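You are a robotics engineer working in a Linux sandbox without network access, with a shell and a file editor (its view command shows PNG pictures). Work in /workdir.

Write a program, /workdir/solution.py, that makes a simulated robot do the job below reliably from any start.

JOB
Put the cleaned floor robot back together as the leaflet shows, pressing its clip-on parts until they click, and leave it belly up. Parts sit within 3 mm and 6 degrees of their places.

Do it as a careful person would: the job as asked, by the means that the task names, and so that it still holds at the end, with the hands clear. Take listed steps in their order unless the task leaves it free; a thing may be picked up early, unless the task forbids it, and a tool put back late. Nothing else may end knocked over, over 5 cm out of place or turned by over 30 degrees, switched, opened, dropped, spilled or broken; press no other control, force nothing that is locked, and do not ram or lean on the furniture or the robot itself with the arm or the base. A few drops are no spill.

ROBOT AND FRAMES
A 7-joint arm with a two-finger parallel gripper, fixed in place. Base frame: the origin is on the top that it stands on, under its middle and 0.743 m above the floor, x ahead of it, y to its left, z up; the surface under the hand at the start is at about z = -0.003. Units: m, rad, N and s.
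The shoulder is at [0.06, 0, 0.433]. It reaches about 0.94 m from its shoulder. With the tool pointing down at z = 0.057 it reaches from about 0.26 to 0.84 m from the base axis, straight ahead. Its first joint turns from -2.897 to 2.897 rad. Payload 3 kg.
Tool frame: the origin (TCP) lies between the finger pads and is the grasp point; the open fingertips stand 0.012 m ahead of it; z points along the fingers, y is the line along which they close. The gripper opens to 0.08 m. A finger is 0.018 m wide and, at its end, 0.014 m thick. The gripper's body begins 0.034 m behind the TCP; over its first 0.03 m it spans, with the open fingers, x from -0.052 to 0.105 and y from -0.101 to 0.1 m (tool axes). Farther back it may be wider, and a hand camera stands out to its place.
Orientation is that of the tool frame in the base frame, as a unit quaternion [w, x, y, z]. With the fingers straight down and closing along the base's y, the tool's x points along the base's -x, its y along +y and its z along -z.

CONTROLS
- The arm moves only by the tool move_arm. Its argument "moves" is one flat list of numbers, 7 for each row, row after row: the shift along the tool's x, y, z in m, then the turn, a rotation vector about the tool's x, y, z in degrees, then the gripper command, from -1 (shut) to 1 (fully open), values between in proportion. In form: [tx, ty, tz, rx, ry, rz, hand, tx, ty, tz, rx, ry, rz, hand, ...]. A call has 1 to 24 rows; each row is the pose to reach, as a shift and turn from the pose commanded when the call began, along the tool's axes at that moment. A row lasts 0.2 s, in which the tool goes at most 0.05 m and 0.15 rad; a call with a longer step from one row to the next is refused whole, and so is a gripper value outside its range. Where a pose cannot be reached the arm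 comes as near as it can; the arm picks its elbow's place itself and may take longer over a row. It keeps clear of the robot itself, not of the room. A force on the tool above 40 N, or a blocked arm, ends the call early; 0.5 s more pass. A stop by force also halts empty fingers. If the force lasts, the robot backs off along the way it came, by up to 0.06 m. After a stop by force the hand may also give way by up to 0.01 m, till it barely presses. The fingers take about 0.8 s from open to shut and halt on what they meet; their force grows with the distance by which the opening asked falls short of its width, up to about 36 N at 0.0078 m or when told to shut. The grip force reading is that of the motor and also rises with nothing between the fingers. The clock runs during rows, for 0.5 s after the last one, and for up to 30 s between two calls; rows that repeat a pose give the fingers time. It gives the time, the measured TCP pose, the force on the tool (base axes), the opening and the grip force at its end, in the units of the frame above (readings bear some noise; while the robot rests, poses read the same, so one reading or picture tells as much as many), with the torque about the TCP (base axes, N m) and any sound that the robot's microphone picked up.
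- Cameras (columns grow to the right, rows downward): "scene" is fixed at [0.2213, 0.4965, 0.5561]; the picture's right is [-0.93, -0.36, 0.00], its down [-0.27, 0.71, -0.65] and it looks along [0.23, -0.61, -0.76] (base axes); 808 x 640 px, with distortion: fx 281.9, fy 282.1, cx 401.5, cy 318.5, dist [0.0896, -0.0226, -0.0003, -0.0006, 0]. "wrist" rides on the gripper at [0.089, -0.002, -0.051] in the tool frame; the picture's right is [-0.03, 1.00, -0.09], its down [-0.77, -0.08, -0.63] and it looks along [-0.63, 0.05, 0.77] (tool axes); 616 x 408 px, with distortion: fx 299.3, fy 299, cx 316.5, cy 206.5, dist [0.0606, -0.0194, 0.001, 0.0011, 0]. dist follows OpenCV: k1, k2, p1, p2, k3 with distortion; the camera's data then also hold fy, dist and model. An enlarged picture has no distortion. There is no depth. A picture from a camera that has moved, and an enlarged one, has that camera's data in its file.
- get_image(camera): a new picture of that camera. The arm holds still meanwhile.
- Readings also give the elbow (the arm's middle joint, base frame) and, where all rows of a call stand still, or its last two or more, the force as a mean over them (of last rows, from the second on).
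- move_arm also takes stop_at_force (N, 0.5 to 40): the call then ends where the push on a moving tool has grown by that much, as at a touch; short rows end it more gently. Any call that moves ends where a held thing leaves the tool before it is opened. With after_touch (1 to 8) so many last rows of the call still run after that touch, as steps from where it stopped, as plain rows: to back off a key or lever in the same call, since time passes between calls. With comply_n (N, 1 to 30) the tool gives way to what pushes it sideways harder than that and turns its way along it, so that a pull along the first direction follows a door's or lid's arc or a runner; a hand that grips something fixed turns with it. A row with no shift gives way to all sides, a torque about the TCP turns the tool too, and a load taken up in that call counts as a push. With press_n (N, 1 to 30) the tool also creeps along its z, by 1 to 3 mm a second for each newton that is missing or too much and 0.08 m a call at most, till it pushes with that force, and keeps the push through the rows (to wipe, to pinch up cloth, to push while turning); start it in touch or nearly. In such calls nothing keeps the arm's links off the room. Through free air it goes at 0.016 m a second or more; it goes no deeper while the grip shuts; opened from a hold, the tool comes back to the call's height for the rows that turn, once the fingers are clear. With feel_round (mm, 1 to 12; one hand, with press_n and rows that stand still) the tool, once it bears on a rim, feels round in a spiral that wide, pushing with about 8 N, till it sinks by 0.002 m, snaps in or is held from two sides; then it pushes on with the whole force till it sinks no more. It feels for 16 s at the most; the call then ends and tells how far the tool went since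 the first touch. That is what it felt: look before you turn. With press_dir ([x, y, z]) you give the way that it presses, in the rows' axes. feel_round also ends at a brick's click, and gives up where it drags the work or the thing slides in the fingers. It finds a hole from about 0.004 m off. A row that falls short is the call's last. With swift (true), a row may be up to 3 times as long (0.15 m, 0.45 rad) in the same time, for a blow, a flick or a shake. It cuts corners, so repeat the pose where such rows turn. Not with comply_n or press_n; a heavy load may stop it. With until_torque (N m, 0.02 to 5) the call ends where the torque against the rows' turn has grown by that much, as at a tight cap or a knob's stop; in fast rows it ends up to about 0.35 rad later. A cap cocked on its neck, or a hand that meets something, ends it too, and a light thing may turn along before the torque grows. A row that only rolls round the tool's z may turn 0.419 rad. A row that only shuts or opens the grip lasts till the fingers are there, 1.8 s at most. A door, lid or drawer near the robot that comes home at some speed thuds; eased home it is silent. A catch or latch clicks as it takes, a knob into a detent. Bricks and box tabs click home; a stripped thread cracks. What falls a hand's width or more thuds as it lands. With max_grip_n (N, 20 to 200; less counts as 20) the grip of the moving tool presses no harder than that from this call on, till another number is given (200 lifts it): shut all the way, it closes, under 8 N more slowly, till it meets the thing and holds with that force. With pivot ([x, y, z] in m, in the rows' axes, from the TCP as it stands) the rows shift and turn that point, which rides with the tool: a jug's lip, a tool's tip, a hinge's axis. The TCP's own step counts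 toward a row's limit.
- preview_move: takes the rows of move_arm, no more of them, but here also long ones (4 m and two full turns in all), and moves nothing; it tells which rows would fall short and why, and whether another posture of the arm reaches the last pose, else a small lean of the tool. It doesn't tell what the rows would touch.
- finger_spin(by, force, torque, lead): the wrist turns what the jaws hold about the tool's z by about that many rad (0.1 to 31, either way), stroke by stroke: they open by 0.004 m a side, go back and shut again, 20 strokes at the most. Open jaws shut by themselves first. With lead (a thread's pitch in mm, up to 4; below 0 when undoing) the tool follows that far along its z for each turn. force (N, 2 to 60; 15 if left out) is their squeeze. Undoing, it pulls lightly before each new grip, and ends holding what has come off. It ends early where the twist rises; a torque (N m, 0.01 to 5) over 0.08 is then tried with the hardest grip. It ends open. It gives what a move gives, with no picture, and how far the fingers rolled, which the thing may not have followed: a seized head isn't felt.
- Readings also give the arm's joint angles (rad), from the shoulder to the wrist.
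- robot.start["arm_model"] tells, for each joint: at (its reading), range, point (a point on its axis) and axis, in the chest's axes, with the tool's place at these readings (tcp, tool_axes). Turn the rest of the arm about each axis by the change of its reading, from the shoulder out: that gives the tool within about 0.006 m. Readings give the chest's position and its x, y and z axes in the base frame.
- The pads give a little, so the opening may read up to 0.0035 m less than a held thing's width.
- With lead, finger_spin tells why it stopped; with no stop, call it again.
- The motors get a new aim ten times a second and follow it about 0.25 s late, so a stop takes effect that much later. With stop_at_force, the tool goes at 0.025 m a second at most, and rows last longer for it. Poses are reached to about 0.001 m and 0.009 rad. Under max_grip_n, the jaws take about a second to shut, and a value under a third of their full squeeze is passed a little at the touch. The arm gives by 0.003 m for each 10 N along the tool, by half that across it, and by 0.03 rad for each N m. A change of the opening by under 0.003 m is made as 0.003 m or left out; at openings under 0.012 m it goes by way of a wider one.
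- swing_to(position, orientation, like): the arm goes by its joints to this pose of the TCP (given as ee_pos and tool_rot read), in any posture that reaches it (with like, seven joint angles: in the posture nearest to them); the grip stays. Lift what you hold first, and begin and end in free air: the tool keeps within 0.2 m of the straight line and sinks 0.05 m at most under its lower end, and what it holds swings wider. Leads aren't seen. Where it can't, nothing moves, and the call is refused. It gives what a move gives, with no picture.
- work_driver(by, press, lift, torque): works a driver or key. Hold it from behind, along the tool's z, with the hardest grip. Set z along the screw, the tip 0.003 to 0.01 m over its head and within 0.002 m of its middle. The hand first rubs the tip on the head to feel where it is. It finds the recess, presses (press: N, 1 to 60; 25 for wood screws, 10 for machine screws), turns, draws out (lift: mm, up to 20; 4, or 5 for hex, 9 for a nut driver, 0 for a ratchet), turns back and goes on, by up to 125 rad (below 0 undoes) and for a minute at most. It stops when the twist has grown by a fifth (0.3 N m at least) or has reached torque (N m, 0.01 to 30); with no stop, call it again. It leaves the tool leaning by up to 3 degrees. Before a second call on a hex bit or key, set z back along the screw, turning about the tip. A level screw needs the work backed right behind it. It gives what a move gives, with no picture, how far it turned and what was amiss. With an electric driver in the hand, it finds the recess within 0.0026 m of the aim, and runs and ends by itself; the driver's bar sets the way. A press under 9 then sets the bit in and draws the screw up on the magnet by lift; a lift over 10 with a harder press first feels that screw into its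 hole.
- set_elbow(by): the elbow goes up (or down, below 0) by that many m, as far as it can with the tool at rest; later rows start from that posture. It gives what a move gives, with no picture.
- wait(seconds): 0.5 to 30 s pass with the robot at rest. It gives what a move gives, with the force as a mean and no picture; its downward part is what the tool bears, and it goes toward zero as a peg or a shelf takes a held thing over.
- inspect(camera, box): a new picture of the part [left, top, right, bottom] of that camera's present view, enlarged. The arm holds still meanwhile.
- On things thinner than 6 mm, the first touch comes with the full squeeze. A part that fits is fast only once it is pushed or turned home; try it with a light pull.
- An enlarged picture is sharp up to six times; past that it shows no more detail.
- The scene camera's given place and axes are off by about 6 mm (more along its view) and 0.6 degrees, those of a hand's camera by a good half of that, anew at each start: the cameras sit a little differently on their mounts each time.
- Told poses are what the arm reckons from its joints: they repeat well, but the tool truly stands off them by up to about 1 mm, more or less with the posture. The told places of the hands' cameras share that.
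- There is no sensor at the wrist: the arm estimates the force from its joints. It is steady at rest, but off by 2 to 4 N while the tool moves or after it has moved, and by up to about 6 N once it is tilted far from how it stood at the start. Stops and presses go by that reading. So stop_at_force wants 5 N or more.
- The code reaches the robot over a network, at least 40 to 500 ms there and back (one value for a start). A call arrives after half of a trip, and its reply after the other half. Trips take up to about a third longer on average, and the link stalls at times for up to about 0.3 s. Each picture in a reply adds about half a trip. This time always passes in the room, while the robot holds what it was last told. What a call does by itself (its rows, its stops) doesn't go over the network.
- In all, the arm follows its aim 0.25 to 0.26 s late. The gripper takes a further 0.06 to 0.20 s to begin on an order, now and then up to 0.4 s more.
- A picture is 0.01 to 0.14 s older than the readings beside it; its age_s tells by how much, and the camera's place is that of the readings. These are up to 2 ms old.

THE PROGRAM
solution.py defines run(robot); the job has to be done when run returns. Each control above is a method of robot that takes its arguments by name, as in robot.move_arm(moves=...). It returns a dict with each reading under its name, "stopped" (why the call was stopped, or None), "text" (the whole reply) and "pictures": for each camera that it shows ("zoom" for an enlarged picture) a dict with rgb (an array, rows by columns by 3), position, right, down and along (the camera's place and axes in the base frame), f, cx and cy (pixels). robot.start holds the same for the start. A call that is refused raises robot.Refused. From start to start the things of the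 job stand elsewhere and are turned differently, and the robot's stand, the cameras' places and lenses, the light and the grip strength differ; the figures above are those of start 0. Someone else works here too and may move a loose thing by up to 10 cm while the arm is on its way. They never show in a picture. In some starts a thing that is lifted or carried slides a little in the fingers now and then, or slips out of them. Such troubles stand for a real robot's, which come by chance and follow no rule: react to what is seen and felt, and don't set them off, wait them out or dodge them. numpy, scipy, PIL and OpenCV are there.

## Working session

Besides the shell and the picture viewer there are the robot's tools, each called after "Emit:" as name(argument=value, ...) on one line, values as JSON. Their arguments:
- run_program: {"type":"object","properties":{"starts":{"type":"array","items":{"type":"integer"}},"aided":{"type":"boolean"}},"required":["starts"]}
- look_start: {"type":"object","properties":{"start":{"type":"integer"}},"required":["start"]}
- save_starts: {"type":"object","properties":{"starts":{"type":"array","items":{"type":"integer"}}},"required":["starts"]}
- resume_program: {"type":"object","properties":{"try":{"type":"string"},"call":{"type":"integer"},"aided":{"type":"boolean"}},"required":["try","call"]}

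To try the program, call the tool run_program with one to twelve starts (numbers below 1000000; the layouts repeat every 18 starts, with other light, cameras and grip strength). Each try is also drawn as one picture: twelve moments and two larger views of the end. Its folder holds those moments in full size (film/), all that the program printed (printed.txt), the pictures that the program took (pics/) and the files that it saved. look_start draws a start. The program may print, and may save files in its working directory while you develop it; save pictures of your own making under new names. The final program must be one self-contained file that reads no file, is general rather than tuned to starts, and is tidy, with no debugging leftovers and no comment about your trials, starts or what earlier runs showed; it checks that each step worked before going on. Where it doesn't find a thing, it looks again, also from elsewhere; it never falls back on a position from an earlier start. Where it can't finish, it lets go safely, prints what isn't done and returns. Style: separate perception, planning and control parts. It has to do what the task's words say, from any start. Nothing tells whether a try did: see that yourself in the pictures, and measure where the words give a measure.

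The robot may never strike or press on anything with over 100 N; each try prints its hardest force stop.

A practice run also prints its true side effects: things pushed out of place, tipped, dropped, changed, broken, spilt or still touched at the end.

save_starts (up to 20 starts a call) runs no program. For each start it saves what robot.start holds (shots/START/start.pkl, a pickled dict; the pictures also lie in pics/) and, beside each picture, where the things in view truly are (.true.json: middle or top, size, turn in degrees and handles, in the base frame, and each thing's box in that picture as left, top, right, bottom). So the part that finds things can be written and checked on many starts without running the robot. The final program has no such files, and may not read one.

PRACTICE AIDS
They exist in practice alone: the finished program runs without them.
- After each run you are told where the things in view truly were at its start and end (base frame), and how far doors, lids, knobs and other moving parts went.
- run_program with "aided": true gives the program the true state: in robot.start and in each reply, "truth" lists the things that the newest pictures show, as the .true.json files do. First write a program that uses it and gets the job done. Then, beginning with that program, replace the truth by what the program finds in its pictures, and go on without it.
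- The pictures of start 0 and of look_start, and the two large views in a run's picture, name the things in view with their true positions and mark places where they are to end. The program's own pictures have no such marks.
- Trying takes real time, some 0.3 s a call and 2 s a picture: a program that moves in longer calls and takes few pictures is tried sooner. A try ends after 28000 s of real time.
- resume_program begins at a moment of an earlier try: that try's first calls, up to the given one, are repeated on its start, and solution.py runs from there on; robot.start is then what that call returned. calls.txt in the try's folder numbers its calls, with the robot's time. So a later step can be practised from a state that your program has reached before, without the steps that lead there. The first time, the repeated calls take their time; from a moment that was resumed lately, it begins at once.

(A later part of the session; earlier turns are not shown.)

```bash
cd /workdir && cat src/c_*.py src/d_*.py
```

```text
# ======================================================================================
# Perception: pictures and model fitting
# ======================================================================================

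def told_pose(picture):
    """The camera's pose as the robot reports it."""
    u, _, vt = np.linalg.svd(np.c_[picture["right"], picture["down"], picture["along"]])
    return frame(picture["position"], u @ vt)


class View:
    """An undistorted picture. `mount` is the shared correction of the camera's told pose,
    `screens` are solids in the base frame that may hide things."""

    def __init__(self, picture, mount, screens=()):
        self.rgb = np.asarray(picture["rgb"])
        self.f, self.centre = picture["f"], np.array([picture["cx"], picture["cy"]])
        self.told, self.mount, self.screens = told_pose(picture), mount, list(screens)
        self._blurred = {}
        self.brightness = np.median(self.tones(1)[::8, ::8])

    @property
    def pose(self):
        return self.told @ self.mount

    def project(self, points):
        """Pixels and depths of points in the base frame."""
        local = transform(inverse(self.pose), points)
        depth = np.maximum(local[..., 2], 1e-6)
        return local[..., :2] / depth[..., None] * self.f + self.centre, depth

    def shows(self, points, screens=()):
        pixels, _ = self.project(points)
        inside = ((pixels > 3) & (pixels < np.array(self.rgb.shape[1::-1]) - 4)).all(1)
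        for solid in (*self.screens, *screens):
            inside[inside] = ~solid.hides(points[inside], self.pose[:3, 3], MM)
        return inside

    def tones(self, blur):
        """Square-root tones, which even out the grain, smoothed by about `blur` pixels."""
        level = int(np.clip(np.round(2 * np.log2(max(blur, 0.5))), -1, 8))
        if level not in self._blurred:
            tones = np.sqrt((self.rgb.astype(np.float32) + 8) / 263)
            self._blurred[level] = cv2.GaussianBlur(tones, (0, 0), 2 ** (level / 2))
        return self._blurred[level]


def sample(image, pixels):
    flat = pixels.reshape(len(pixels), -1, 2).astype(np.float32)
    values = cv2.remap(image, flat, None, cv2.INTER_LINEAR, borderMode=cv2.BORDER_REPLICATE)
    return values.reshape(pixels.shape[:-1] + image.shape[2:])


class EdgeMatch:
    """Picture edges found across the visible edges of a shape, within `reach` metres of them."""
    STEPS = 10

    def __init__(self, view, shape, pose, scale, reach, screens):
        eye = view.pose[:3, 3]
        index, local, weight = shape.seen_from(transform(inverse(pose), eye) / scale)
        points = transform(pose, local * scale)
        keep = view.shows(points, screens)
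        self.view, self.index, self.points = view, index[keep], points[keep]
        self.facing = index
        self.weight = weight[keep]
        if keep.any():
            self._search(shape.samples[self.index], pose, reach)

    def _search(self, rows, pose, reach):
        view = self.view
        pixels, depth = view.project(self.points)
        self.pixel_size = depth / view.f
        along = view.project(self.points + 1e-4 * rows[:, 3:6] @ pose[:3, :3].T)[0] - pixels
        self.weight = self.weight * np.minimum(np.linalg.norm(along, axis=1) * self.pixel_size / 1e-4, 1)
        along = unit(along)
        normal = np.c_[-along[:, 1], along[:, 0]]
        self.in_camera = np.c_[normal, -(normal * (pixels - view.centre)).sum(1) / view.f]
        self.direction = self.in_camera @ view.pose[:3, :3].T

        step = np.maximum(reach / self.STEPS / self.pixel_size, 0.6)
        ticks = np.arange(-self.STEPS - 2, self.STEPS + 3)
        grid = (ticks[:, None, None] * normal[:, None, None]
                + np.array([-3, -1.5, 0, 1.5, 3])[:, None] * along[:, None, None])
        profile = sample(view.tones(0.8 * np.median(step)),
                         pixels[:, None, None] + grid * step[:, None, None, None]).mean(2)
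        change = profile[:, 2:] - profile[:, :-2]
        slope = np.sqrt((change ** 2).mean(2))
        before, middle, after = slope[:, :-2], slope[:, 1:-1], slope[:, 2:]
        peak = (middle >= before) & (middle > after) & (change[:, 1:-1].sum(2) * rows[:, 14:15] <= 0)
        fine = 0.5 * (after - before) / np.maximum(2 * middle - before - after, 1e-9)
        self.offset = (ticks[2:-2] + np.clip(fine, -0.5, 0.5)) * (step * self.pixel_size)[:, None]
        self.strength = (peak * middle ** 2 / (middle ** 2 + 0.015 ** 2)
                         * np.sqrt(middle / (middle.max(1, keepdims=True) + 1e-9)))

    def pull(self, moved, spread):
        """Per sample that has moved by `moved`: how far off its edge is and how sure that is."""
        spread = np.hypot(spread, 0.5 * self.pixel_size)
        gap = self.offset - np.reshape(moved, (-1, 1))
        vote = self.strength * np.exp(-0.5 * (gap / spread[:, None]) ** 2)
        total = vote.sum(1)
        return (vote * gap).sum(1) / (total + 1e-9), total / (total + 0.15), spread


@dataclass
class Fit:
    """A fitted pose; `support` is the share of the visible edges that the pictures bear out,
    `evidence` the length of those less that of the others."""
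    pose: np.ndarray
    scale: float
    support: float = 0.0
    in_sight: float = 0.0
    evidence: float = 0.0
    matches: list = field(default_factory=list)


FLAT = (0.02, 0.02, 0.002, 0.003, 0.003, 0.3)
LEVEL = (0.02, 0.02, 0.0004, 0.002, 0.002, 0.3)
RESTING = (0.02, 0.02, 0.001, 0.05, 0.05, 0.3)
FREE = (0.02, 0.02, 0.01, 0.15, 0.15, 0.3)
ROLLING = (0.02, 0.02, 0.01, 0.0, 0.15, 0.3)
TUMBLED = (0.02, 0.02, 0.02, 0.3, 0.3, 0.3)
IN_JAWS = (0.002, 0.0005, 0.0015, 0.01, 0.05, 0.015)
SLID_IN_JAWS = (0.006, 0.0005, 0.004, 0.01, 0.2, 0.015)
UNMOVED = (0.001, 0.001, 0.0007, 0.003, 0.003, 0.005)
MOUNT_SLACK = (0.004, 0.004, 0.004, 0.008, 0.008, 0.008)
STATION_SLACK = 0.25 * MM


def fit_shape(shape, views, pose, scale, slack=FREE, reaches=(6, 4, 2.5, 1.5, 0.8), screens=(),
              scale_slack=0.0, calibrate=False, pivot=None):
    """Moves a shape's pose till its edges lie on those in the views.

    `slack` is how far the pose may be off along and about the axes of `pivot`, a frame that rides
    with the shape (its own by default); `reaches` are the search widths in mm. With `calibrate` the camera mount shared by the views is corrected too.
    Each place from which pictures were taken may be off a little, as the arm's poses are.
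    """
    places = [tuple(np.round(view.told[:3, 3] / 0.005)) for view in views]
    stations = list(dict.fromkeys(places))
    prior = np.r_[slack, scale_slack, np.array(MOUNT_SLACK) * calibrate,
                  [STATION_SLACK * (len(stations) > 1)] * (3 * len(stations))]
    total = np.zeros(len(prior))
    pivot = pose if pivot is None else pivot
    on_pivot = inverse(pivot) @ pose
    for reach in reaches:
        matches, jacobians = [], []
        for view, place in zip(views, places):
            match = EdgeMatch(view, shape, pose, scale, reach * MM, screens)
            if len(match.index):
                matches.append(match)
                jacobians.append(edge_jacobian(match, pivot, scale, stations.index(place), len(prior)) * prior)
        if not matches:
            return Fit(pose, scale)
        step = np.zeros(len(prior))
        for spread in reach * MM * np.array([0.5, 0.5, 0.4, 0.33, 0.27, 0.22, 0.22]):
            normal, force = np.eye(len(prior)), -(total + step)
            for match, jacobian in zip(matches, jacobians):
                gap, sure, noise = match.pull(jacobian @ step, spread)
                weighted = jacobian.T * (match.weight * sure / noise ** 2 / 8)
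                normal, force = normal + weighted @ jacobian, force + weighted @ gap
            step += np.linalg.solve(normal, force)
        total += step
        step = step * prior
        pivot = pivot @ frame(step[:3], rotation(step[3:6]))
        pose = pivot @ on_pivot
        scale += step[6]
        if calibrate:
            views[0].mount[:] = views[0].mount @ frame(step[7:10], rotation(step[10:13]))
    return judge(shape, views, pose, scale, screens, max(reaches[-1], 1.5))


def edge_jacobian(match, pivot, scale, station, size):
    """How the samples move across their edges with pose, scale, camera mount and station."""
    lever, across = transform(inverse(pivot), match.points), match.direction @ pivot[:3, :3]
    in_camera = transform(inverse(match.view.pose), match.points)
    jacobian = np.zeros((len(lever), size))
    jacobian[:, :13] = np.c_[across, np.cross(lever, across), (lever * across).sum(1) / scale,
                             -match.in_camera, -np.cross(in_camera, match.in_camera)]
    jacobian[:, 13 + 3 * station:16 + 3 * station] = match.direction
    return jacobian


def judge(shape, views, pose, scale, screens=(), reach=1.5):
    """How well the views bear out a shape at a pose."""
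    matches = [EdgeMatch(view, shape, pose, scale, reach * MM, screens) for view in views]
    matches = [match for match in matches if len(match.index)]
    if not matches:
        return Fit(pose, scale)
    found = sum((match.pull(0.0, 0.2 * reach * MM)[1] * match.weight).sum() for match in matches)
    total = sum(match.weight.sum() for match in matches)
    shown = np.concatenate([match.index for match in matches])
    in_sight = max(np.isin(match.facing, shown).mean() for match in matches)
    return Fit(pose, scale, 1.15 * found / total, in_sight, 2.3 * found - total, matches)


# ======================================================================================
# Perception: finding things
# ======================================================================================

UPRIGHT = np.eye(4)


class Chart:
    """Views redrawn on planes parallel to the x-y plane of `ground`, out to `half` either way."""

    def __init__(self, views, ground, half, cell=2 * MM, screens=()):
        self.views, self.ground, self.cell, self.screens = views, ground, cell, screens
        counts = [fft.next_fast_len(int(2 * reach / cell)) for reach in half]
        xs, ys = np.meshgrid(*((np.arange(count) - count / 2) * cell for count in counts))
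        self.points = transform(ground, np.stack([xs, ys, 0 * xs], -1))
        self._edges = {}

    def redraw(self, view, height=0.0):
        """A view's tones on the plane at a height, and where it shows that plane."""
        points = self.points + height * self.ground[:3, 2]
        pixels, depth = view.project(points)
        coarse = points[::3, ::3]
        shown = view.shows(coarse.reshape(-1, 3), self.screens).reshape(coarse.shape[:2])
        shown = cv2.resize(shown.astype(np.float32), depth.shape[::-1]) > 0.99
        return sample(view.tones(0.4 * self.cell * view.f / np.median(depth[::9, ::9])), pixels), shown

    def edges(self, height):
        """The spectrum of the edges at a height; each is a phasor of twice its direction."""
        level = round(height / (2 * self.cell))
        if level not in self._edges:
            total, seen = 0.0, 1e-6
            for view in self.views:
                tones, shown = self.redraw(view, 2 * self.cell * level)
                dx, dy = (cv2.Sobel(tones, -1, *order, scale=0.25) for order in ((1, 0), (0, 1)))
                xx, yy, xy = (cv2.transform(a * b, np.ones((1, 3)) / 3) for a, b in ((dx, dx), (dy, dy), (dx, dy)))
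                total, seen = total + (yy - xx - 2j * xy) * shown / (xx + yy + 0.025 ** 2), seen + shown
            self._edges[level] = fft.fft2(ndimage.gaussian_filter((total / seen).astype(np.complex64), 0.8))
        return self._edges[level]

    def outline(self, shape, scale, lie, side):
        """A lying shape's outline from above or below: the edges at its height, its points and phasors."""
        index, points, weight = shape.seen_from(10 * side * lie[2, :3])
        points, tangents = transform(lie, points * scale), shape.samples[index, 3:6] @ lie[:3, :3].T
        order = np.argsort(points[:, 2])
        height = points[order[np.searchsorted(np.cumsum(weight[order]), weight.sum() / 2)], 2]
        weight = weight * (np.abs(points[:, 2] - height) < 0.015 * scale + 0.03 * np.sin(tilt_of(lie)))
        eye = self.views[0].pose[2, 3] - self.ground[2, 3]
        spokes = points[:, :2] @ (1, 1j) * (eye - height) / (eye - points[:, 2]) / self.cell
        return self.edges(height), spokes, (tangents[:, :2] @ (1, 1j)) ** 2 * weight / weight.sum()

    def candidates(self, shape, scale, yaws, count, lie=UPRIGHT):
        """The likeliest poses of a shape that lies on the ground as at `lie`, turned within a range."""
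        outlines = [self.outline(shape, scale, lie, side) for side in ((1, -1) if shape.solids and lie is UPRIGHT else (1,))]
        turns = int((yaws[1] - yaws[0]) * np.abs(outlines[0][1]).max() / 2) + 1
        best, best_yaw = np.zeros((2, *self.points.shape[:2]), np.float32)
        for yaw in np.linspace(*yaws, turns, endpoint=False):
            spectrum = 0.0
            for (edges, spokes, phasors), share in zip(outlines, (1.0, 0.7)):
                turned, kernel = spokes * np.exp(1j * yaw), np.zeros_like(edges)
                cells = np.rint([turned.imag, turned.real]).astype(int) % np.reshape(best.shape, (2, 1))
                np.add.at(kernel, tuple(cells), share * phasors * np.exp(2j * yaw))
                spectrum = spectrum + edges * fft.fft2(kernel).conj()
            score = fft.ifft2(spectrum).real
            best_yaw[score > best] = yaw
            best = np.maximum(best, score)
        peaks = np.argwhere((best == cv2.dilate(best, np.ones((7, 7)))) & (best > 0.1))
        peaks = sorted(map(tuple, peaks), key=lambda cell: -best[cell])[:count]
        return [frame(self.points[cell], self.ground[:3, :3]) @ frame(yaw=best_yaw[cell]) @ lie for cell in peaks]


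def paint_match(kind, pose, scale, views):
    """How well a part at this pose would have the colour of its kind, from 0 to 1."""
    scores = [0.0]
    for view in views:
        paint = kind.top if unit(view.pose[:3, 3] - pose[:3, 3]) @ pose[:3, 2] > 0.3 else kind.flank
        spots = transform(pose, np.array(list(product(paint.xs, paint.ys, [paint.z]))) * MM * scale)
        shown = spots[view.shows(spots)]
        if 2 * len(shown) >= len(spots):
            tones = sample(view.tones(1), view.project(shown)[0][None])[0]
            colour = tones @ np.exp(2j * np.pi * np.arange(3) / 3) / tones.mean(1)
            traits = np.c_[np.degrees(np.angle(colour)) % 360, np.abs(colour), tones.mean(1) / view.brightness]
            low, high = np.array([paint.hue, paint.saturation, paint.brightness]).T
            miss = (traits - np.clip(traits, low, high)) / (10, 0.06, 0.1)
            scores.append(np.exp(-0.5 * (miss ** 2).sum(1)).mean())
    return max(scores)


def merit(kind, fit, views):
    """How sure it is that a fit shows a part of this kind."""
    return fit.support * (0.6 + 0.4 * paint_match(kind, fit.pose, fit.scale, views)) * min(1, fit.in_sight + 0.5)


@lru_cache(maxsize=None)
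def lies_of(kind, scale):
    """Poses in which a part may have come to rest on the ground, a half right angle apart."""
    lies = [UPRIGHT]
    for x, y, z in product((-1, 0, 1), repeat=3):
        distinct = (x, y) >= (0, 0) if kind.period == np.pi else y == 0
        if distinct and (x or y or z < 0) and (kind is not ROLLER or (y == 0 and z > 0)):
            axes = rotation(swing(unit((x, y + 1e-6, z)), EZ))
            lies.append(frame(-scale * np.r_[(axes @ kind.shape.core)[:2], (kind.shape.extent @ axes[2]).min()], axes))
    return lies


def fit_loosely(kind, views, pose, scale, reaches, screens):
    """A fit in which a part may turn about its core every way that shows."""
    shows = (1, 1, 1, kind is not ROLLER, 1, kind is not CASTER)
    return fit_shape(kind.shape, views, pose, scale, np.multiply(TUMBLED, shows), reaches, screens,
                     pivot=pose @ frame(kind.shape.core * scale))


def sightings(kind, chart, scale, has_room, lies=(UPRIGHT,)):
    """Poses at which the chart may show a part of this kind, with merits, likely ones first."""
    for lie in lies:
        yaws = (0, kind.period if abs(lie[2, 2]) > 0.99 else 2 * np.pi)
        poses = [pose for pose in chart.candidates(kind.shape, scale, yaws, 80, lie) if has_room(kind, pose)][:40]
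        odds = [(0.1 + paint_match(kind, pose, scale, chart.views)) / (rank + 5) for rank, pose in enumerate(poses)]
        for k in np.argsort(odds)[::-1][:6 if lie is UPRIGHT else 3]:
            views = [view for view in chart.views if view.shows(transform(poses[k], kind.shape.samples[::20, :3])).any()]
            fit = fit_shape(kind.shape, views, poses[k], scale, FLAT, (6, 4), chart.screens, pivot=poses[k] @ inverse(lie))
            if len(lies) > 1:
                fit = fit_loosely(kind, views, fit.pose, scale, (6, 4, 3, 2), chart.screens)
            else:
                fit = fit_shape(kind.shape, views, fit.pose, scale, RESTING, (3, 2), chart.screens)
            yield merit(kind, fit, views), fit.pose


def covered(spots, target, radius, views, screens):
    """Which spots a look at a target has dealt with: those next to it and those that its views show well."""
    def shown(points, *solids):
        return sum(view.shows(points, solids) for view in views) > 0

    away = np.linalg.norm((spots - target)[:, :2], axis=1)
    clear = np.all([shown(spots + 0.03 * way) for way in (EX, EY, -EX, -EY)] + [shown(spots, *screens)], 0)
    return (away < 0.03) | (away < radius) & clear


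def find_body(views, middle):
    """The best fit of the body to views from high above a point of the bench."""
    poses = Chart(views, frame(middle), (0.6, 0.6), 3 * MM, World.STAND).candidates(BODY, 0.96, (0, 2 * np.pi), 3)
    fits = [fit_shape(BODY, views, pose, 0.96, FLAT, (10, 7, 5, 3, 2), World.STAND, 0.03) for pose in poses]
    return max(fits, key=lambda fit: fit.support * fit.in_sight, default=Fit(np.eye(4), 1.0))


def print_contrast(poses, views):
    """For poses of the leaflet: how much darker its three black pictures would be than the rest of it."""
    spots = np.array([(x, y, 0) for x, y in (*BLACK_PICTURES, *product((-190, -40, 85, 190), (20, 100, 180)))])
    spots = np.vstack([transform(pose, spots @ LEAFLET_LEAN.T * MM) for pose in poses])
    total, seen = 1e-6, 2e-6
    for view in views:
        shown = view.shows(spots).reshape(len(poses), -1)
        tones = sample(view.tones(4), view.project(spots)[0].reshape(len(poses), -1, 2)).mean(2)
        total, seen = total + tones * shown, seen + shown
    black, rest = np.hsplit(total / seen, [len(BLACK_PICTURES)])
    return 1 - black.max(1) / np.percentile(rest, 20, axis=1)


def find_leaflet(views, world):
    """How sure it is that the views show the leaflet, which stands behind the body, and its pose."""
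    poses = [world.in_body(x, y, -MAT, yaw)
             for x, y, yaw in product(range(-300, 300, 20), range(140, 450, 15), np.arange(-0.5, 0.51, 0.1))]
    fits = [fit_shape(LEAFLET, views, poses[k], 1.0, FLAT, (25, 15, 8, 5, 3), world.STAND + world.hull(), 0.005)
            for k in np.argsort(print_contrast(poses, views))[-8:]]
    sureness = print_contrast([fit.pose for fit in fits], views) + [fit.support * fit.in_sight for fit in fits]
    return sureness.max(), fits[sureness.argmax()].pose


def find_heaps(chart):
    """Pillars that stand for the heaps of red and orange cloth on a chart."""
    seen, red = 0, 0
    for view in chart.views:
        tones, shown = chart.redraw(view, 0.04)
        seen, red = seen + shown, red + shown * (tones[..., 0] > 1.22 * tones[..., 1])
    mask = cv2.morphologyEx((2 * red > seen).astype(np.uint8), cv2.MORPH_CLOSE, np.ones((5, 5)))
    mask = cv2.morphologyEx(mask, cv2.MORPH_OPEN, cv2.getStructuringElement(cv2.MORPH_ELLIPSE, (int(0.055 / chart.cell),) * 2))
    stride = int(0.04 / chart.cell)
    inward = cv2.distanceTransform(mask, cv2.DIST_L2, 3)[::stride, ::stride] * chart.cell
    return [Solid(frame(point), np.array([0.024, 0.024, min(0.04 + depth, 0.12)]), True)
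            for point, depth in zip(chart.points[::stride, ::stride][inward > 0], inward[inward > 0])]


def is_bare(views, pose, half):
    """Whether the bench is plain in a rectangle. None if no view shows all of it."""
    chart = Chart(views, pose, half)
    for view in views:
        tones, shown = chart.redraw(view)
        if shown.all():
            return bool((cv2.morphologyEx(tones, cv2.MORPH_GRADIENT, np.ones((3, 3))).max(2) > 0.06).sum() < 4)
    return None


def fit_resting(kind, views, pose, scale, ground, screens):
    """The fit of a part that lies about at a pose. Unless the views clearly show otherwise, it lies
    flat, with its lowest point at the height `ground` or on the table beside the mat."""
    def level_fit(drop, slides):
        guess = frame((*pose[:2, 3], ground - drop * MM), yaw=yaw_of(pose))
        return max((fit_shape(kind.shape, views, guess @ frame(slide * MM * EX), scale, LEVEL, (6, 3, 1.5, 0.8), screens)
                    for slide in slides), key=lambda fit: fit.support)

    def likelihood(fit):
        sunk = ground - transform(fit.pose, kind.shape.extent * scale)[:, 2].min()
        unsupported = np.clip(min(sunk, abs(sunk - MAT * MM)) - 1.5 * MM, 0, None)
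        return fit.support + 0.025 * (tilt_of(fit.pose) < 0.005) - 20 * unsupported

    if tilt_of(pose) > 0.5:
        return fit_loosely(kind, views, pose, scale, (3, 1.5, 0.8), screens)
    level = [level_fit(0, (0, 4, -4)), level_fit(MAT, (0,))]
    free = [fit_shape(kind.shape, views, guess, scale, ROLLING if kind is ROLLER else FREE, (reach, 3, 1.5, 0.8), screens)
            for guess, reach in [(pose, 6)] + [(fit.pose, 4) for fit in level]]
    return max(level + free, key=likelihood)


def fit_upright(kind, chart, pose, world):
    """The best fit of a part that lies the right way up, at or near a pose."""
    guesses = [pose] + chart.candidates(kind.shape, world.scale, (0, kind.period), 3)
    fits = [fit_resting(kind, chart.views, guess, world.scale, world.ground_under(guess), chart.screens) for guess in guesses]
    return max(fits, key=lambda fit: merit(kind, fit, chart.views) - 2 * distance(fit.pose, pose))


def fit_tumbled(kind, chart, views, pose, scale, has_room):
    """The best fit of a part that may lie any way up near a pose, to a chart and views from all round.
    Where its outline leaves open which face is its top, the marks on its faces decide."""
    def worth(fit):
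        return merit(kind, fit, views) * has_room(kind, fit.pose)

    sighted = sorted(sightings(kind, chart, scale, has_room, lies_of(kind, scale)), key=lambda sighting: -sighting[0])
    fits = []
    for guess, nearer in product([pose] + [guess for _, guess in sighted[:6]], (0, 0.015, -0.015)):
        guess = shifted(guess, nearer * unit(views[0].pose[:3, 3] - guess[:3, 3]))
        fits.append(fit_loosely(kind, views, guess, scale, (9, 6, 4, 2.5, 1.5), chart.screens))
    best, core = max(fits, key=worth), frame(kind.shape.core * scale)
    if kind is ROLLER:
        return best
    fits = [fit_loosely(kind, views, best.pose @ core @ frame(axes=rotation(turn * np.pi / 2)) @ inverse(core), scale,
                        (5, 3, 1.5, 0.8), chart.screens) for turn in (0 * EX, EX, 2 * EX, -EX, 2 * EY)]
    return max(fits, key=lambda fit: worth(fit) * max(fit.evidence, 1))


def fit_held(kind, views, tool, held, scale, screens):
    """The fit of a part between the fingers, which may have slid or turned from the pose `held`."""
    def likelihood(fit):
        slide = distance(fit.pose @ inverse(held), tool) + 0.03 * angle_between(fit.pose, tool @ held)
        return fit.support - 3 * slide

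    round_part = kind.period < np.pi
    firm, loose = ((*slack[:5], 0.2) if round_part else slack for slack in (IN_JAWS, SLID_IN_JAWS))
    best = fit_shape(kind.shape, views, tool @ held, scale, firm, (2, 1.2, 0.6), screens, pivot=tool)
    needed = likelihood(best) + 0.015
    small = [(x, z, 0, 0) for x, z in product((-5, 0, 5), (0, 4))] + [(0, 0, pitch, 0) for pitch in (0.12, -0.12)]
    small += [(0, z, 0, spin) for z, spin in product((0, 4), (0.2, -0.2, 0.45, -0.45)) if round_part]
    large = list(product((0, -9, 9), (1, 8), (0, 0.2, -0.2, 0.45, -0.45), [0]))
    for rank, (x, z, pitch, spin) in enumerate(small + large):
        if rank >= len(small) and best.support > 0.85:
            break
        pivot = tool @ frame((x * MM, 0, z * MM), rotation((0, pitch, spin)))
        fit = fit_shape(kind.shape, views, pivot @ held, scale, loose, (5, 3, 1.5, 0.8), screens, pivot=pivot)
        if likelihood(fit) > needed:
            best, needed = fit, likelihood(fit)
    return best


def chevron_side(pose, scale, views):
    """Above zero if the chevrons on top of the roller point along its y, else below."""
    chart = Chart(views, pose, (0.064, 0.008), 0.5 * MM)
    slant = fft.ifft2(chart.edges(28 * MM * scale)).imag[2:-2]
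    return -(slant * np.linspace(-1, 1, slant.shape[1])).mean()
```

```bash
cd /workdir && cat src/e_*.py
```

```text
# ======================================================================================
# Planning: reach, clearance, routes, viewpoints and grasps
# ======================================================================================

FULL_OPENING = 0.08
TIP_AHEAD = 12 * MM
HOVER = 28.0
DOWN = np.diag([-1.0, 1.0, -1.0])
PALM = [block((-22, 22), (-102, 102), (-50, -34)), block((-33, 33), (-102, 102), (-110, -50)),
        block((-53, -30), (-18, 18), (-88, -46)), block((72, 112), (-20, 20), (-88, -44)),
        block((30, 90), (-14, 14), (-115, -75)),
        Solid(frame((0, 0, -0.16)), np.array([0.055, 0.055, 0.05]), True)]


def fingers(opening):
    """The fingers in the tool frame: each is a tip and a shank that slants outward."""
    solids = []
    for side in (-1, 1):
        pad = frame((0, side * opening / 2, 0))
        shank = frame(np.array([0, side * 13.5, -21]) * MM, rotation(EX * side * 0.5))
        solids += [block((-9, 9), (0, side * 14.5), (-9, 12)).placed(pad),
                   Solid(pad @ shank, np.array([10, 7.5, 16]) * MM)]
    return solids


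PALM_SKIN = skin(PALM, 0.014)


@lru_cache(maxsize=None)
def finger_skin(opening):
    return skin(fingers(opening), 0.005)


class Kinematics:
    """Joint angles for poses of the tool, from the robot's own arm model. Besides the plain,
    elbow-up posture there are two with the wrist turned over, which reach close to the base."""
    PLAIN, POSTURES = 0.0, (0.0, 2.6, -2.6)
    EASE = np.array([1, 1, 0.5, 1, 0.3, 1, 1])

    def __init__(self, start):
        model = start["arm_model"]
        chest = frame(start["chest position"], np.array(start["chest axes"]).T)
        self.at = np.array(model["at"])
        self.points, self.axes = transform(chest, model["point"]), unit(model["axis"]) @ chest[:3, :3].T
        self.tool = chest @ frame(model["tcp"], np.array(model["tool_axes"]).T)
        self.shoulder = self.points[0] * (1, 1, 0)
        self.low, self.high = (np.array(model["range"]) + (0.1, -0.1)).T
        self.low[[1, 3]] = -0.6, 0.62
        self.middle_roll = -(self.low[6] + self.high[6]) / 2

    def chain(self, joints):
        """The tool's pose, and a point and the axis of every joint."""
        turn, shift, points, axes = np.eye(3), np.zeros(3), [], []
        for point, axis, angle in zip(self.points, self.axes, joints - self.at):
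            points.append(turn @ point + shift)
            axes.append(turn @ axis)
            turn = turn @ rotation(axis * angle)
            shift = points[-1] - turn @ point
        return frame(shift, turn) @ self.tool, np.array(points), np.array(axes)

    def solve(self, pose, posture=PLAIN):
        """Joint angles for a pose, or None if it is out of easy reach in that posture."""
        radius, azimuth, *_, roll = self.to_polar(pose)
        if posture and radius > 0.45:
            return None
        low, high = self.low.copy(), self.high.copy()
        play = 0.2 if posture else 0.8
        low[4], high[4] = posture - play, posture + play
        if posture:
            radius, roll = radius + 0.17, self.middle_roll + wrap(roll + posture - self.middle_roll)
        joints = np.array([azimuth, 1.6 * radius - 0.2, 0, 3.4 - 2.5 * radius, posture, 0.5 * (not posture), -roll])
        miss = np.inf
        for count in range(20):
            joints = np.clip(joints, low, high)
            tool, points, axes = self.chain(joints)
            error = np.r_[pose[:3, 3] - tool[:3, 3], 0.3 * rotation_vector(pose[:3, :3] @ tool[:3, :3].T)]
            before, miss = miss, np.linalg.norm(error)
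            if miss < MM:
                return joints
            if count > 4 and miss > 0.9 * before:
                break
            jacobian = np.r_[np.cross(axes, tool[:3, 3] - points).T, 0.3 * axes.T] * self.EASE
            step = self.EASE * (jacobian.T @ np.linalg.solve(jacobian @ jacobian.T + 1e-4 * np.eye(6), error))
            joints = joints + step * min(1, 0.5 / np.abs(step).max())
        return None

    def forearm(self, joints):
        """Points along the middle of the links from the elbow to the hand."""
        points = self.chain(joints)[1]
        return np.vstack([np.linspace(points[3], points[5], 8), points[6] + 0.5 * (points[5] - points[6])])

    def to_polar(self, pose):
        """The tool's radius, azimuth and height, its lean (two values) and its roll."""
        x, y, z = pose[:3, 3] - self.shoulder
        azimuth = np.arctan2(y, x)
        axes = rotation(-EZ * azimuth) @ pose[:3, :3]
        lean = swing(-EZ, axes[:, 2])
        roll = yaw_of(rotation(-lean) @ axes @ DOWN)
        return np.array([np.hypot(x, y), azimuth, z, *lean[:2], self.middle_roll + wrap(roll - self.middle_roll)])

    def from_polar(self, polar):
        radius, azimuth, z, *lean, roll = polar
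        turn = rotation(EZ * azimuth)
        return frame(self.shoulder + turn @ (radius, 0, z), turn @ rotation((*lean, 0)) @ rotation(EZ * roll) @ DOWN)


@dataclass(eq=False)
class Grasp:
    """The tool's pose in the part's frame, before the jaws shut (`entry`) and once they have drawn
    the part between them (`pose`), with the width held and the opening on the way in.
    `rest` is the pose, seen from its place, in which the part can be set down from this grasp."""
    entry: np.ndarray
    pose: np.ndarray
    width: float
    opening: float
    seats: bool
    cost: float
    rest: np.ndarray
    crowding: float = 0.0

    def swept(self, pose):
        """Sets of points that the fingers pass as they shut on a part at a pose."""
        half_shut = round((self.opening + self.width) / 2, 3)
        return [transform(pose @ self.entry, finger_skin(half_shut)),
                transform(pose @ self.pose, finger_skin(round(self.width, 3)))][:1 + (angle_between(self.entry, self.pose) < 0.1)]


def tool_on_part(grip, scale, place=(0, 0), turn=0.0, pitch=0.0):
    lowest = TIP_AHEAD * np.cos(pitch) + 9 * MM * abs(np.sin(pitch))
    axes = rotation(EZ * (grip.closing + turn - np.pi / 2)) @ DOWN @ rotation(EY * pitch)
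    return frame(np.array([*place, grip.tip]) * MM * scale + lowest * EZ, axes)


@lru_cache(maxsize=None)
def grasps_of(kind, scale):
    """All grasps of a kind of part, the plainest first. To reach farther or to keep clear of things,
    the hand may be pitched, come down off centre, or lean round the roller's axle. To seat a part held
    off centre, the camera has to face its nearer end."""
    grasps, axle = [], frame(ROLLER_AXLE * MM * scale * EZ)
    dodges = [(aside, 0) for aside in (0, 0.008, -0.008, 0.016, -0.016)]
    dodges += [(0, lean) for lean in (0.15, -0.15, 0.3, -0.3, 0.42, -0.42) if kind is ROLLER]
    for rank, grip in enumerate(kind.grips):
        width = grip.width * MM * scale
        for place, turn, pitch, (aside, lean) in product(grip.places, (0, np.pi), np.radians(range(-50, 51, 10)), dodges):
            pose = tool_on_part(grip, scale, place, turn, pitch)
            entry = axle @ frame(axes=rotation(EX * lean)) @ inverse(axle) @ pose @ frame(aside * EY)
            seats = grip.seats and pitch == 0 and pose[:2, 0] @ place >= 0
            cost = 0.1 * min(rank, 1) + (not seats) * (1 + 0.005 * np.hypot(*place)) + abs(pitch) + 2 * abs(lean) + 50 * abs(aside)
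            if width + 2 * abs(aside) < FULL_OPENING - 0.003:
                grasps.append(Grasp(entry, pose, width, width + 2 * abs(aside), seats, cost, UPRIGHT))
    return sorted(grasps, key=lambda grasp: grasp.cost)


def righted(extent, tool, width):
    """How near to upright a part can be set down with the tool at this pose on it, the hand clear of
    the ground: that pose, and the angle still to go. One held by top and bottom is stood on end first."""
    axis = tool[:3, 1]
    goals = [0 * EY] if abs(axis[2]) < 0.5 else [EY * np.pi / 2, -EY * np.pi / 2]
    for angle, goal in product(np.radians(sorted(range(-130, 131, 10), key=abs)), goals):
        axes = rotation(goal) @ rotation(axis * angle)
        foot = extent[(extent @ axes[2]).argmin()]
        pose = frame(rotation(goal) @ foot * (1, 1, 0) - axes @ foot, axes)
        *up, height = (pose @ tool)[2]
        if up[2] < 0.02 and (PALM_SKIN @ up).min() + height > 0.007 and (finger_skin(width) @ up).min() + height > 0.002:
            return pose, abs(angle) + np.linalg.norm(goal)
    return None, np.inf


@lru_cache(maxsize=None)
def turning_grasps_of(kind, scale):
    """Grasps from all sides for a part that has tumbled; those that right it farthest come first."""
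    grasps, solids = [], [solid.placed(UPRIGHT, scale) for solid in kind.shape.solids]
    for handle in kind.handles:
        width = round(handle.width * MM * scale, 3)
        for point, flip, pitch, (x, z) in product(product(handle.xs, handle.ys, handle.zs), (0, np.pi),
                                                  np.radians(range(0, 360, 12)), ((0, 2), (0, 7), (6, 6), (-6, 6))):
            axes = rotation(swing(EY, handle.axis)) @ rotation(EY * pitch) @ rotation(EZ * flip)
            tool = frame(np.array(point) * MM * scale, axes) @ frame((-x * MM, 0, -z * MM))
            if (clearance(transform(tool, PALM_SKIN), solids, 0.005) > 0.004
                    and clearance(transform(tool, finger_skin(round(width + 0.003, 3))), solids, 0.001) > 0.0005):
                rest, angle = righted(kind.shape.extent * scale, tool, width)
                grasps.append(Grasp(tool, tool, width, width, False, 2 + 2 * angle + 0.02 * (abs(x) + z), rest))
    return sorted(grasps, key=lambda grasp: grasp.cost)


def deepest(kind, tool, width, scale):
    """The height to which a part can be lowered into its seat with the tool at this pose on it."""
    tips = transform(tool, finger_skin(round(width, 3))) / scale / MM
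    inside_dust_box = kind is MESH and np.abs(tips[:, 1]).max() < 19
    return kind.home if inside_dust_box else max(kind.home, kind.floor + 1.2 - tips[:, 2].min())


def steps_between(corners, longest):
    """Joint angles along straight legs, no further apart than `longest`, without the first."""
    for start, end in zip(corners, corners[1:]):
        if np.abs(end - start).max() > 0.01:
            yield from np.linspace(start, end, int((np.abs(end - start) / longest).max()) + 2)[1:]


def backed_off(pose, length):
    return shifted(pose, -length * pose[:3, 2])


@dataclass
class Stance:
    """A pose of the tool with the joint angles by which to reach it."""
    pose: np.ndarray
    joints: np.ndarray


class Planner:
    APPROACH = 0.045
    FOREARM_RADIUS = 0.065
    DEAREST = 8.0

    def __init__(self, start, world, camera_in_tool):
        self.kinematics, self.world, self.camera_in_tool = Kinematics(start), world, camera_in_tool

    def obstacles(self, *without, ground=-np.inf):
        """All solids but those of some parts. `ground` is the bench's height, which is the table's or the mat's."""
        world, mat = self.world, self.world.body[2, 3]
        bench = Solid(frame((0, 0, np.clip(ground, mat - MAT * MM, mat) - 0.5)), np.array([2, 2, 0.5]))
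        return world.tall() + world.heaps + world.hull() + world.kit(*without) + [bench]

    def forearm_clearance(self, joints):
        points = self.kinematics.forearm(joints)
        obstacles = self.world.tall() if points[:, 2].min() > 0.2 else self.obstacles(ground=np.inf)
        return clearance(points, obstacles, 0.1) - self.FOREARM_RADIUS

    def stance(self, *poses, postures=Kinematics.POSTURES):
        """A stance at the first pose from which the others are within reach too, or None."""
        for posture in postures:
            for pose in poses[::-1]:
                joints = self.kinematics.solve(pose, posture)
                if joints is None or self.forearm_clearance(joints) < 0:
                    break
            else:
                return Stance(poses[0], joints)
        return None

    def stance_at(self, joints):
        return Stance(self.kinematics.chain(joints)[0], joints)

    def detours(self, start, goal):
        """Lists of joint angles to pass on the way, from none to a high arc near the base."""
        kinematics = self.kinematics
        yield []
        ends = [kinematics.to_polar(kinematics.chain(joints)[0]) for joints in (start, goal)]
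        postures = [min(kinematics.POSTURES, key=lambda p: abs(p - joints[4])) for joints in (start, goal)]
        for height in max(end[2] for end in ends) + np.arange(0, 0.36, 0.03):
            raised = [kinematics.solve(kinematics.from_polar(np.r_[end[:2], min(height, 0.2 if p else 1), end[3:]]), p)
                      for end, p in zip(ends, postures)]
            yield from ([raised[0]], [raised[1]], raised)
            for outermost in (0.7, 0.4):
                upright = [kinematics.solve(kinematics.from_polar(
                    (np.clip(end[0], 0.36, outermost), end[1], height, 0, 0, np.clip(end[5], -1.9, 3.4)))) for end in ends]
                yield from (upright, [raised[0], *upright], [*upright, raised[1]], [raised[0], *upright, raised[1]])

    def route(self, start, goal, opening, load=None, without=None):
        """Stances that lead from the joint angles `start` to the stance `goal`, as low as is clear
        for the hand and for the points of its load. None if there is no clear way."""
        obstacles = self.obstacles(without)
        points = np.vstack([PALM_SKIN, finger_skin(round(opening, 3))[::3]] + ([] if load is None else [load]))

        def room(joints):
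            hand = transform(self.kinematics.chain(joints)[0], points)
            return min(clearance(hand, obstacles), self.forearm_clearance(joints) + 0.01)

        wanted = min(room(start), room(goal.joints))
        wanted -= 0.3 * abs(wanted) + MM
        best, most = None, min(0.0, wanted)
        for vias in self.detours(start, goal.joints):
            if any(via is None for via in vias):
                continue
            corners, least = [start, *vias, goal.joints], np.inf
            for joints in steps_between(corners, np.array([0.06, 0.04, 0.06, 0.06, 0.15, 0.1, 0.2])):
                least = min(least, room(joints))
                if least < most:
                    break
            else:
                best, most = corners, least
                if least >= wanted:
                    break
        if best is None:
            return None
        stops = list(steps_between(best, np.array([1.2, 1.2, 2, 2, 7, 2, 7])))[:-1]
        return [self.stance_at(joints) for joints in stops] + [goal]

    def aim(self, target, heading, slant, away):
        """The tool's pose that has the camera look at a target, `slant` off the vertical."""
        axes = rotation(EZ * heading) @ rotation(-EY * slant) @ np.c_[EY, EX, -EZ]
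        return frame(target - away * axes[:, 2], axes @ rotation(-EX * 0.12)) @ inverse(self.camera_in_tool)

    def bearing(self, point):
        return self.kinematics.to_polar(frame(point, DOWN))[1]

    def spots_to_search(self, on_body):
        """A grid of points just above the bench within reach, and above the body if asked for."""
        world, spots = self.world, []
        for x, y in product(range(-700, 701, 50), range(-450, 451, 50)):
            place = world.in_body(x, y, 0)
            spot = np.r_[place[:2, 3], world.ground_under(place) + 0.015]
            if (np.linalg.norm(spot - self.kinematics.shoulder) < 0.92 and (on_body or not world.over_body(place))
                    and not any(solid.hides(spot[None], spot + EZ, 0.015)[0] for solid in world.tall())):
                spots.append(spot)
        return np.array(spots)

    def viewpoints(self, points, away=0.22, veer=0.0, slants=(0.25, 0.5, 0, 0.75)):
        """Clear stances from which the camera sees all these points. If it can, it looks away from
        the base, turned by `veer`."""
        target, obstacles = points.mean(0), self.obstacles()
        heading = self.bearing(target) + veer
        hand = np.vstack([PALM_SKIN, finger_skin(FULL_OPENING)])
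        for farther, slant, turn in product((0, 0.08, 0.2), slants, (0, 0.8, -0.8, 1.5, -1.5, 2.3, -2.3, 3.1)):
            pose = self.aim(target, heading + turn, slant, away + farther)
            eye = (pose @ self.camera_in_tool)[:3, 3]
            if any(solid.hides(points, eye).any() for solid in self.world.tall()):
                continue
            stance = self.stance(pose)
            lowest = transform(pose, hand)[:, 2].min() - self.world.body[2, 3]
            if stance and lowest > 0.08 and clearance(transform(pose, hand), obstacles) > 0.025:
                yield stance

    def crowding(self, pose, opening, obstacles, swept=()):
        """A cost for how near the hand comes to things on its straight way to a pose, and at the
        further points `swept` that its fingers pass as they shut."""
        way = [backed_off(pose, length) for length in np.linspace(0, self.APPROACH, 4)]
        palm = clearance(np.vstack([transform(step, PALM_SKIN) for step in way[::3]]), obstacles, 0.012)
        tips = clearance(np.vstack([*swept, *(transform(step, finger_skin(opening)) for step in way)]), obstacles, 0.004)
        return 2 * (1 - palm / 0.012) ** 2 + (1 - tips / 0.004) ** 2

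    def choose_grasp(self, part, pose, dearest=DEAREST, without=()):
        """The best grasp of a part that lies at a pose, or None."""
        kind, scale, best = part.kind, self.world.scale, None
        obstacles = [solid for solid in self.obstacles(part, *without, ground=self.world.foot_of(kind, pose))
                     if solid.distance_from(pose[:3, 3]) < 0.3]
        grasps = grasps_of(kind, scale) * int(tilt_of(pose) < 1.2)
        for grasp in grasps + (turning_grasps_of(kind, scale) if kind in self.world.tumbled else []):
            tool = pose @ grasp.entry
            stance = (grasp.cost < dearest and tool[2, 2] < -0.5 and clearance(transform(tool, PALM_SKIN), obstacles, MM) > 0
                      and self.stance(backed_off(tool, self.APPROACH), tool))
            if not stance:
                continue
            failures = sum(np.allclose(grasp.entry[:3, 2:], failed.entry[:3, 2:]) for failed in part.mishaps if pose is part.pose)
            cost = grasp.cost + 0.03 * abs(stance.joints[6]) + 0.05 * abs(stance.joints[4]) + 0.3 * failures ** 2
            for spare, unease in ((0.016, 0), (0.009, 0.15), (0.005, 0.4)):
                opening = round(min(grasp.opening + spare, FULL_OPENING), 3)
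                crowding = self.crowding(tool, opening, obstacles, grasp.swept(pose))
                if cost + unease + crowding < dearest and (not grasp.seats or self.choose_seat(part, grasp.pose)):
                    dearest = cost + unease + crowding
                    best = replace(grasp, opening=opening, cost=dearest, crowding=crowding)
        return best

    def neighbours(self, part, grasp):
        """The loose parts that the fingers come close to in a grasp."""
        tips = transform(part.pose @ grasp.entry, finger_skin(grasp.opening))
        return [other for other in self.world.parts if other is not part and not other.seat
                and clearance(tips, self.world.solids_of(other.kind.shape, other.pose)) < 0.006]

    def blocker(self, part, grasp):
        """The loose part, if any, that has to make way before the hand can get at this one."""
        if grasp and grasp.crowding < 0.9 / (1 + 2 * len(part.mishaps)):
            return None
        others = [other for other in self.world.parts if other is not part and not other.seat]
        eased = others and self.choose_grasp(part, part.pose, grasp.cost - 0.6 * grasp.crowding if grasp else self.DEAREST, others)
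        if not eased:
            return None
        return max(others, key=lambda other: self.crowding(
            part.pose @ eased.entry, eased.opening, self.world.solids_of(other.kind.shape, other.pose), eased.swept(part.pose)))

    def choose_seat(self, part, tool):
        """The free seat (x, y, turn) that is easiest to fill with the tool at this pose on a part."""
        kind, obstacles = part.kind, self.obstacles(part)
        best, least = None, np.inf
        turns = [0] if kind is ROLLER else np.arange(0, 6.28, kind.period)
        for (x, y, yaw), turn in product(self.world.free_seats(kind), turns):
            above, lowest = (self.world.in_body(x, y, z, yaw + turn) @ tool for z in (kind.entry + HOVER, kind.home))
            stance = self.stance(above, lowest)
            room = clearance(transform(lowest, PALM_SKIN), obstacles, 0.02)
            if stance and room > 0.004:
                cost = 0.1 * abs(stance.joints[4]) + 0.05 * abs(stance.joints[6]) - 30 * room + distance(above, part.pose)
                if cost < least:
                    best, least = (x, y, yaw + turn), cost
        return best

    def choose_push(self, part, seat, joints):
        """The tool's pose on a part in its seat from which to press it, nearest to these joint angles."""
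        push, obstacles, options = part.kind.push, self.obstacles(part), []
        for turn in np.arange(0, 6.28, np.pi if push.width else np.pi / 4):
            tool = tool_on_part(push, self.world.scale, turn=turn)
            lowest = self.world.in_seat(seat, part.kind.home) @ tool
            stance = self.stance(backed_off(part.pose @ tool, 0.01), lowest)
            if stance:
                crowding = self.crowding(backed_off(lowest, 0.002), round(push.width * MM, 3), obstacles)
                options.append((3 * crowding + np.abs(stance.joints - joints).sum(), tool))
        return min(options, key=lambda option: option[0], default=(0, None))[1]

    def free_places(self, part, away_from=None):
        """Poses on the bench, the nearest first, at which a part would lie clear of all else."""
        world, obstacles = self.world, self.obstacles(part)[:-1]
        points = skin(world.solids_of(part.kind.shape, np.eye(4)), 0.02)
        grid = [frame((x, y, world.body[2, 3])) for x, y in product(np.arange(-0.9, 0.9, 0.025), repeat=2)
                if cv2.pointPolygonTest(world.bench, (x, y), True) > 0.02
                and 0.3 < np.hypot(*((x, y) - self.kinematics.shoulder[:2])) < 0.72]
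        if away_from:
            grid = [place for place in grid if distance(place, away_from.pose) > 0.25]
        for place in sorted(grid, key=lambda place: distance(place, part.pose)):
            for turn in np.radians(sorted(range(-150, 181, 30), key=abs)) if clearance(place[None, :3, 3], obstacles) > 0.025 else ():
                pose = place @ frame(yaw=yaw_of(part.pose) + turn)
                if clearance(transform(pose, points), obstacles) > 0.018:
                    yield pose

    def allows_regrasp(self, part, grasp, pose):
        """Whether a part held so can be set down at a pose, and from there be taken to its seat."""
        tool = pose @ grasp.rest @ grasp.pose
        return bool(self.stance(shifted(tool, 0.03 * EZ), tool, backed_off(tool, self.APPROACH))
                    and self.crowding(tool, round(grasp.width + 0.008, 3), self.obstacles(part)) < 0.3
                    and self.choose_grasp(part, pose, 0.7))
```

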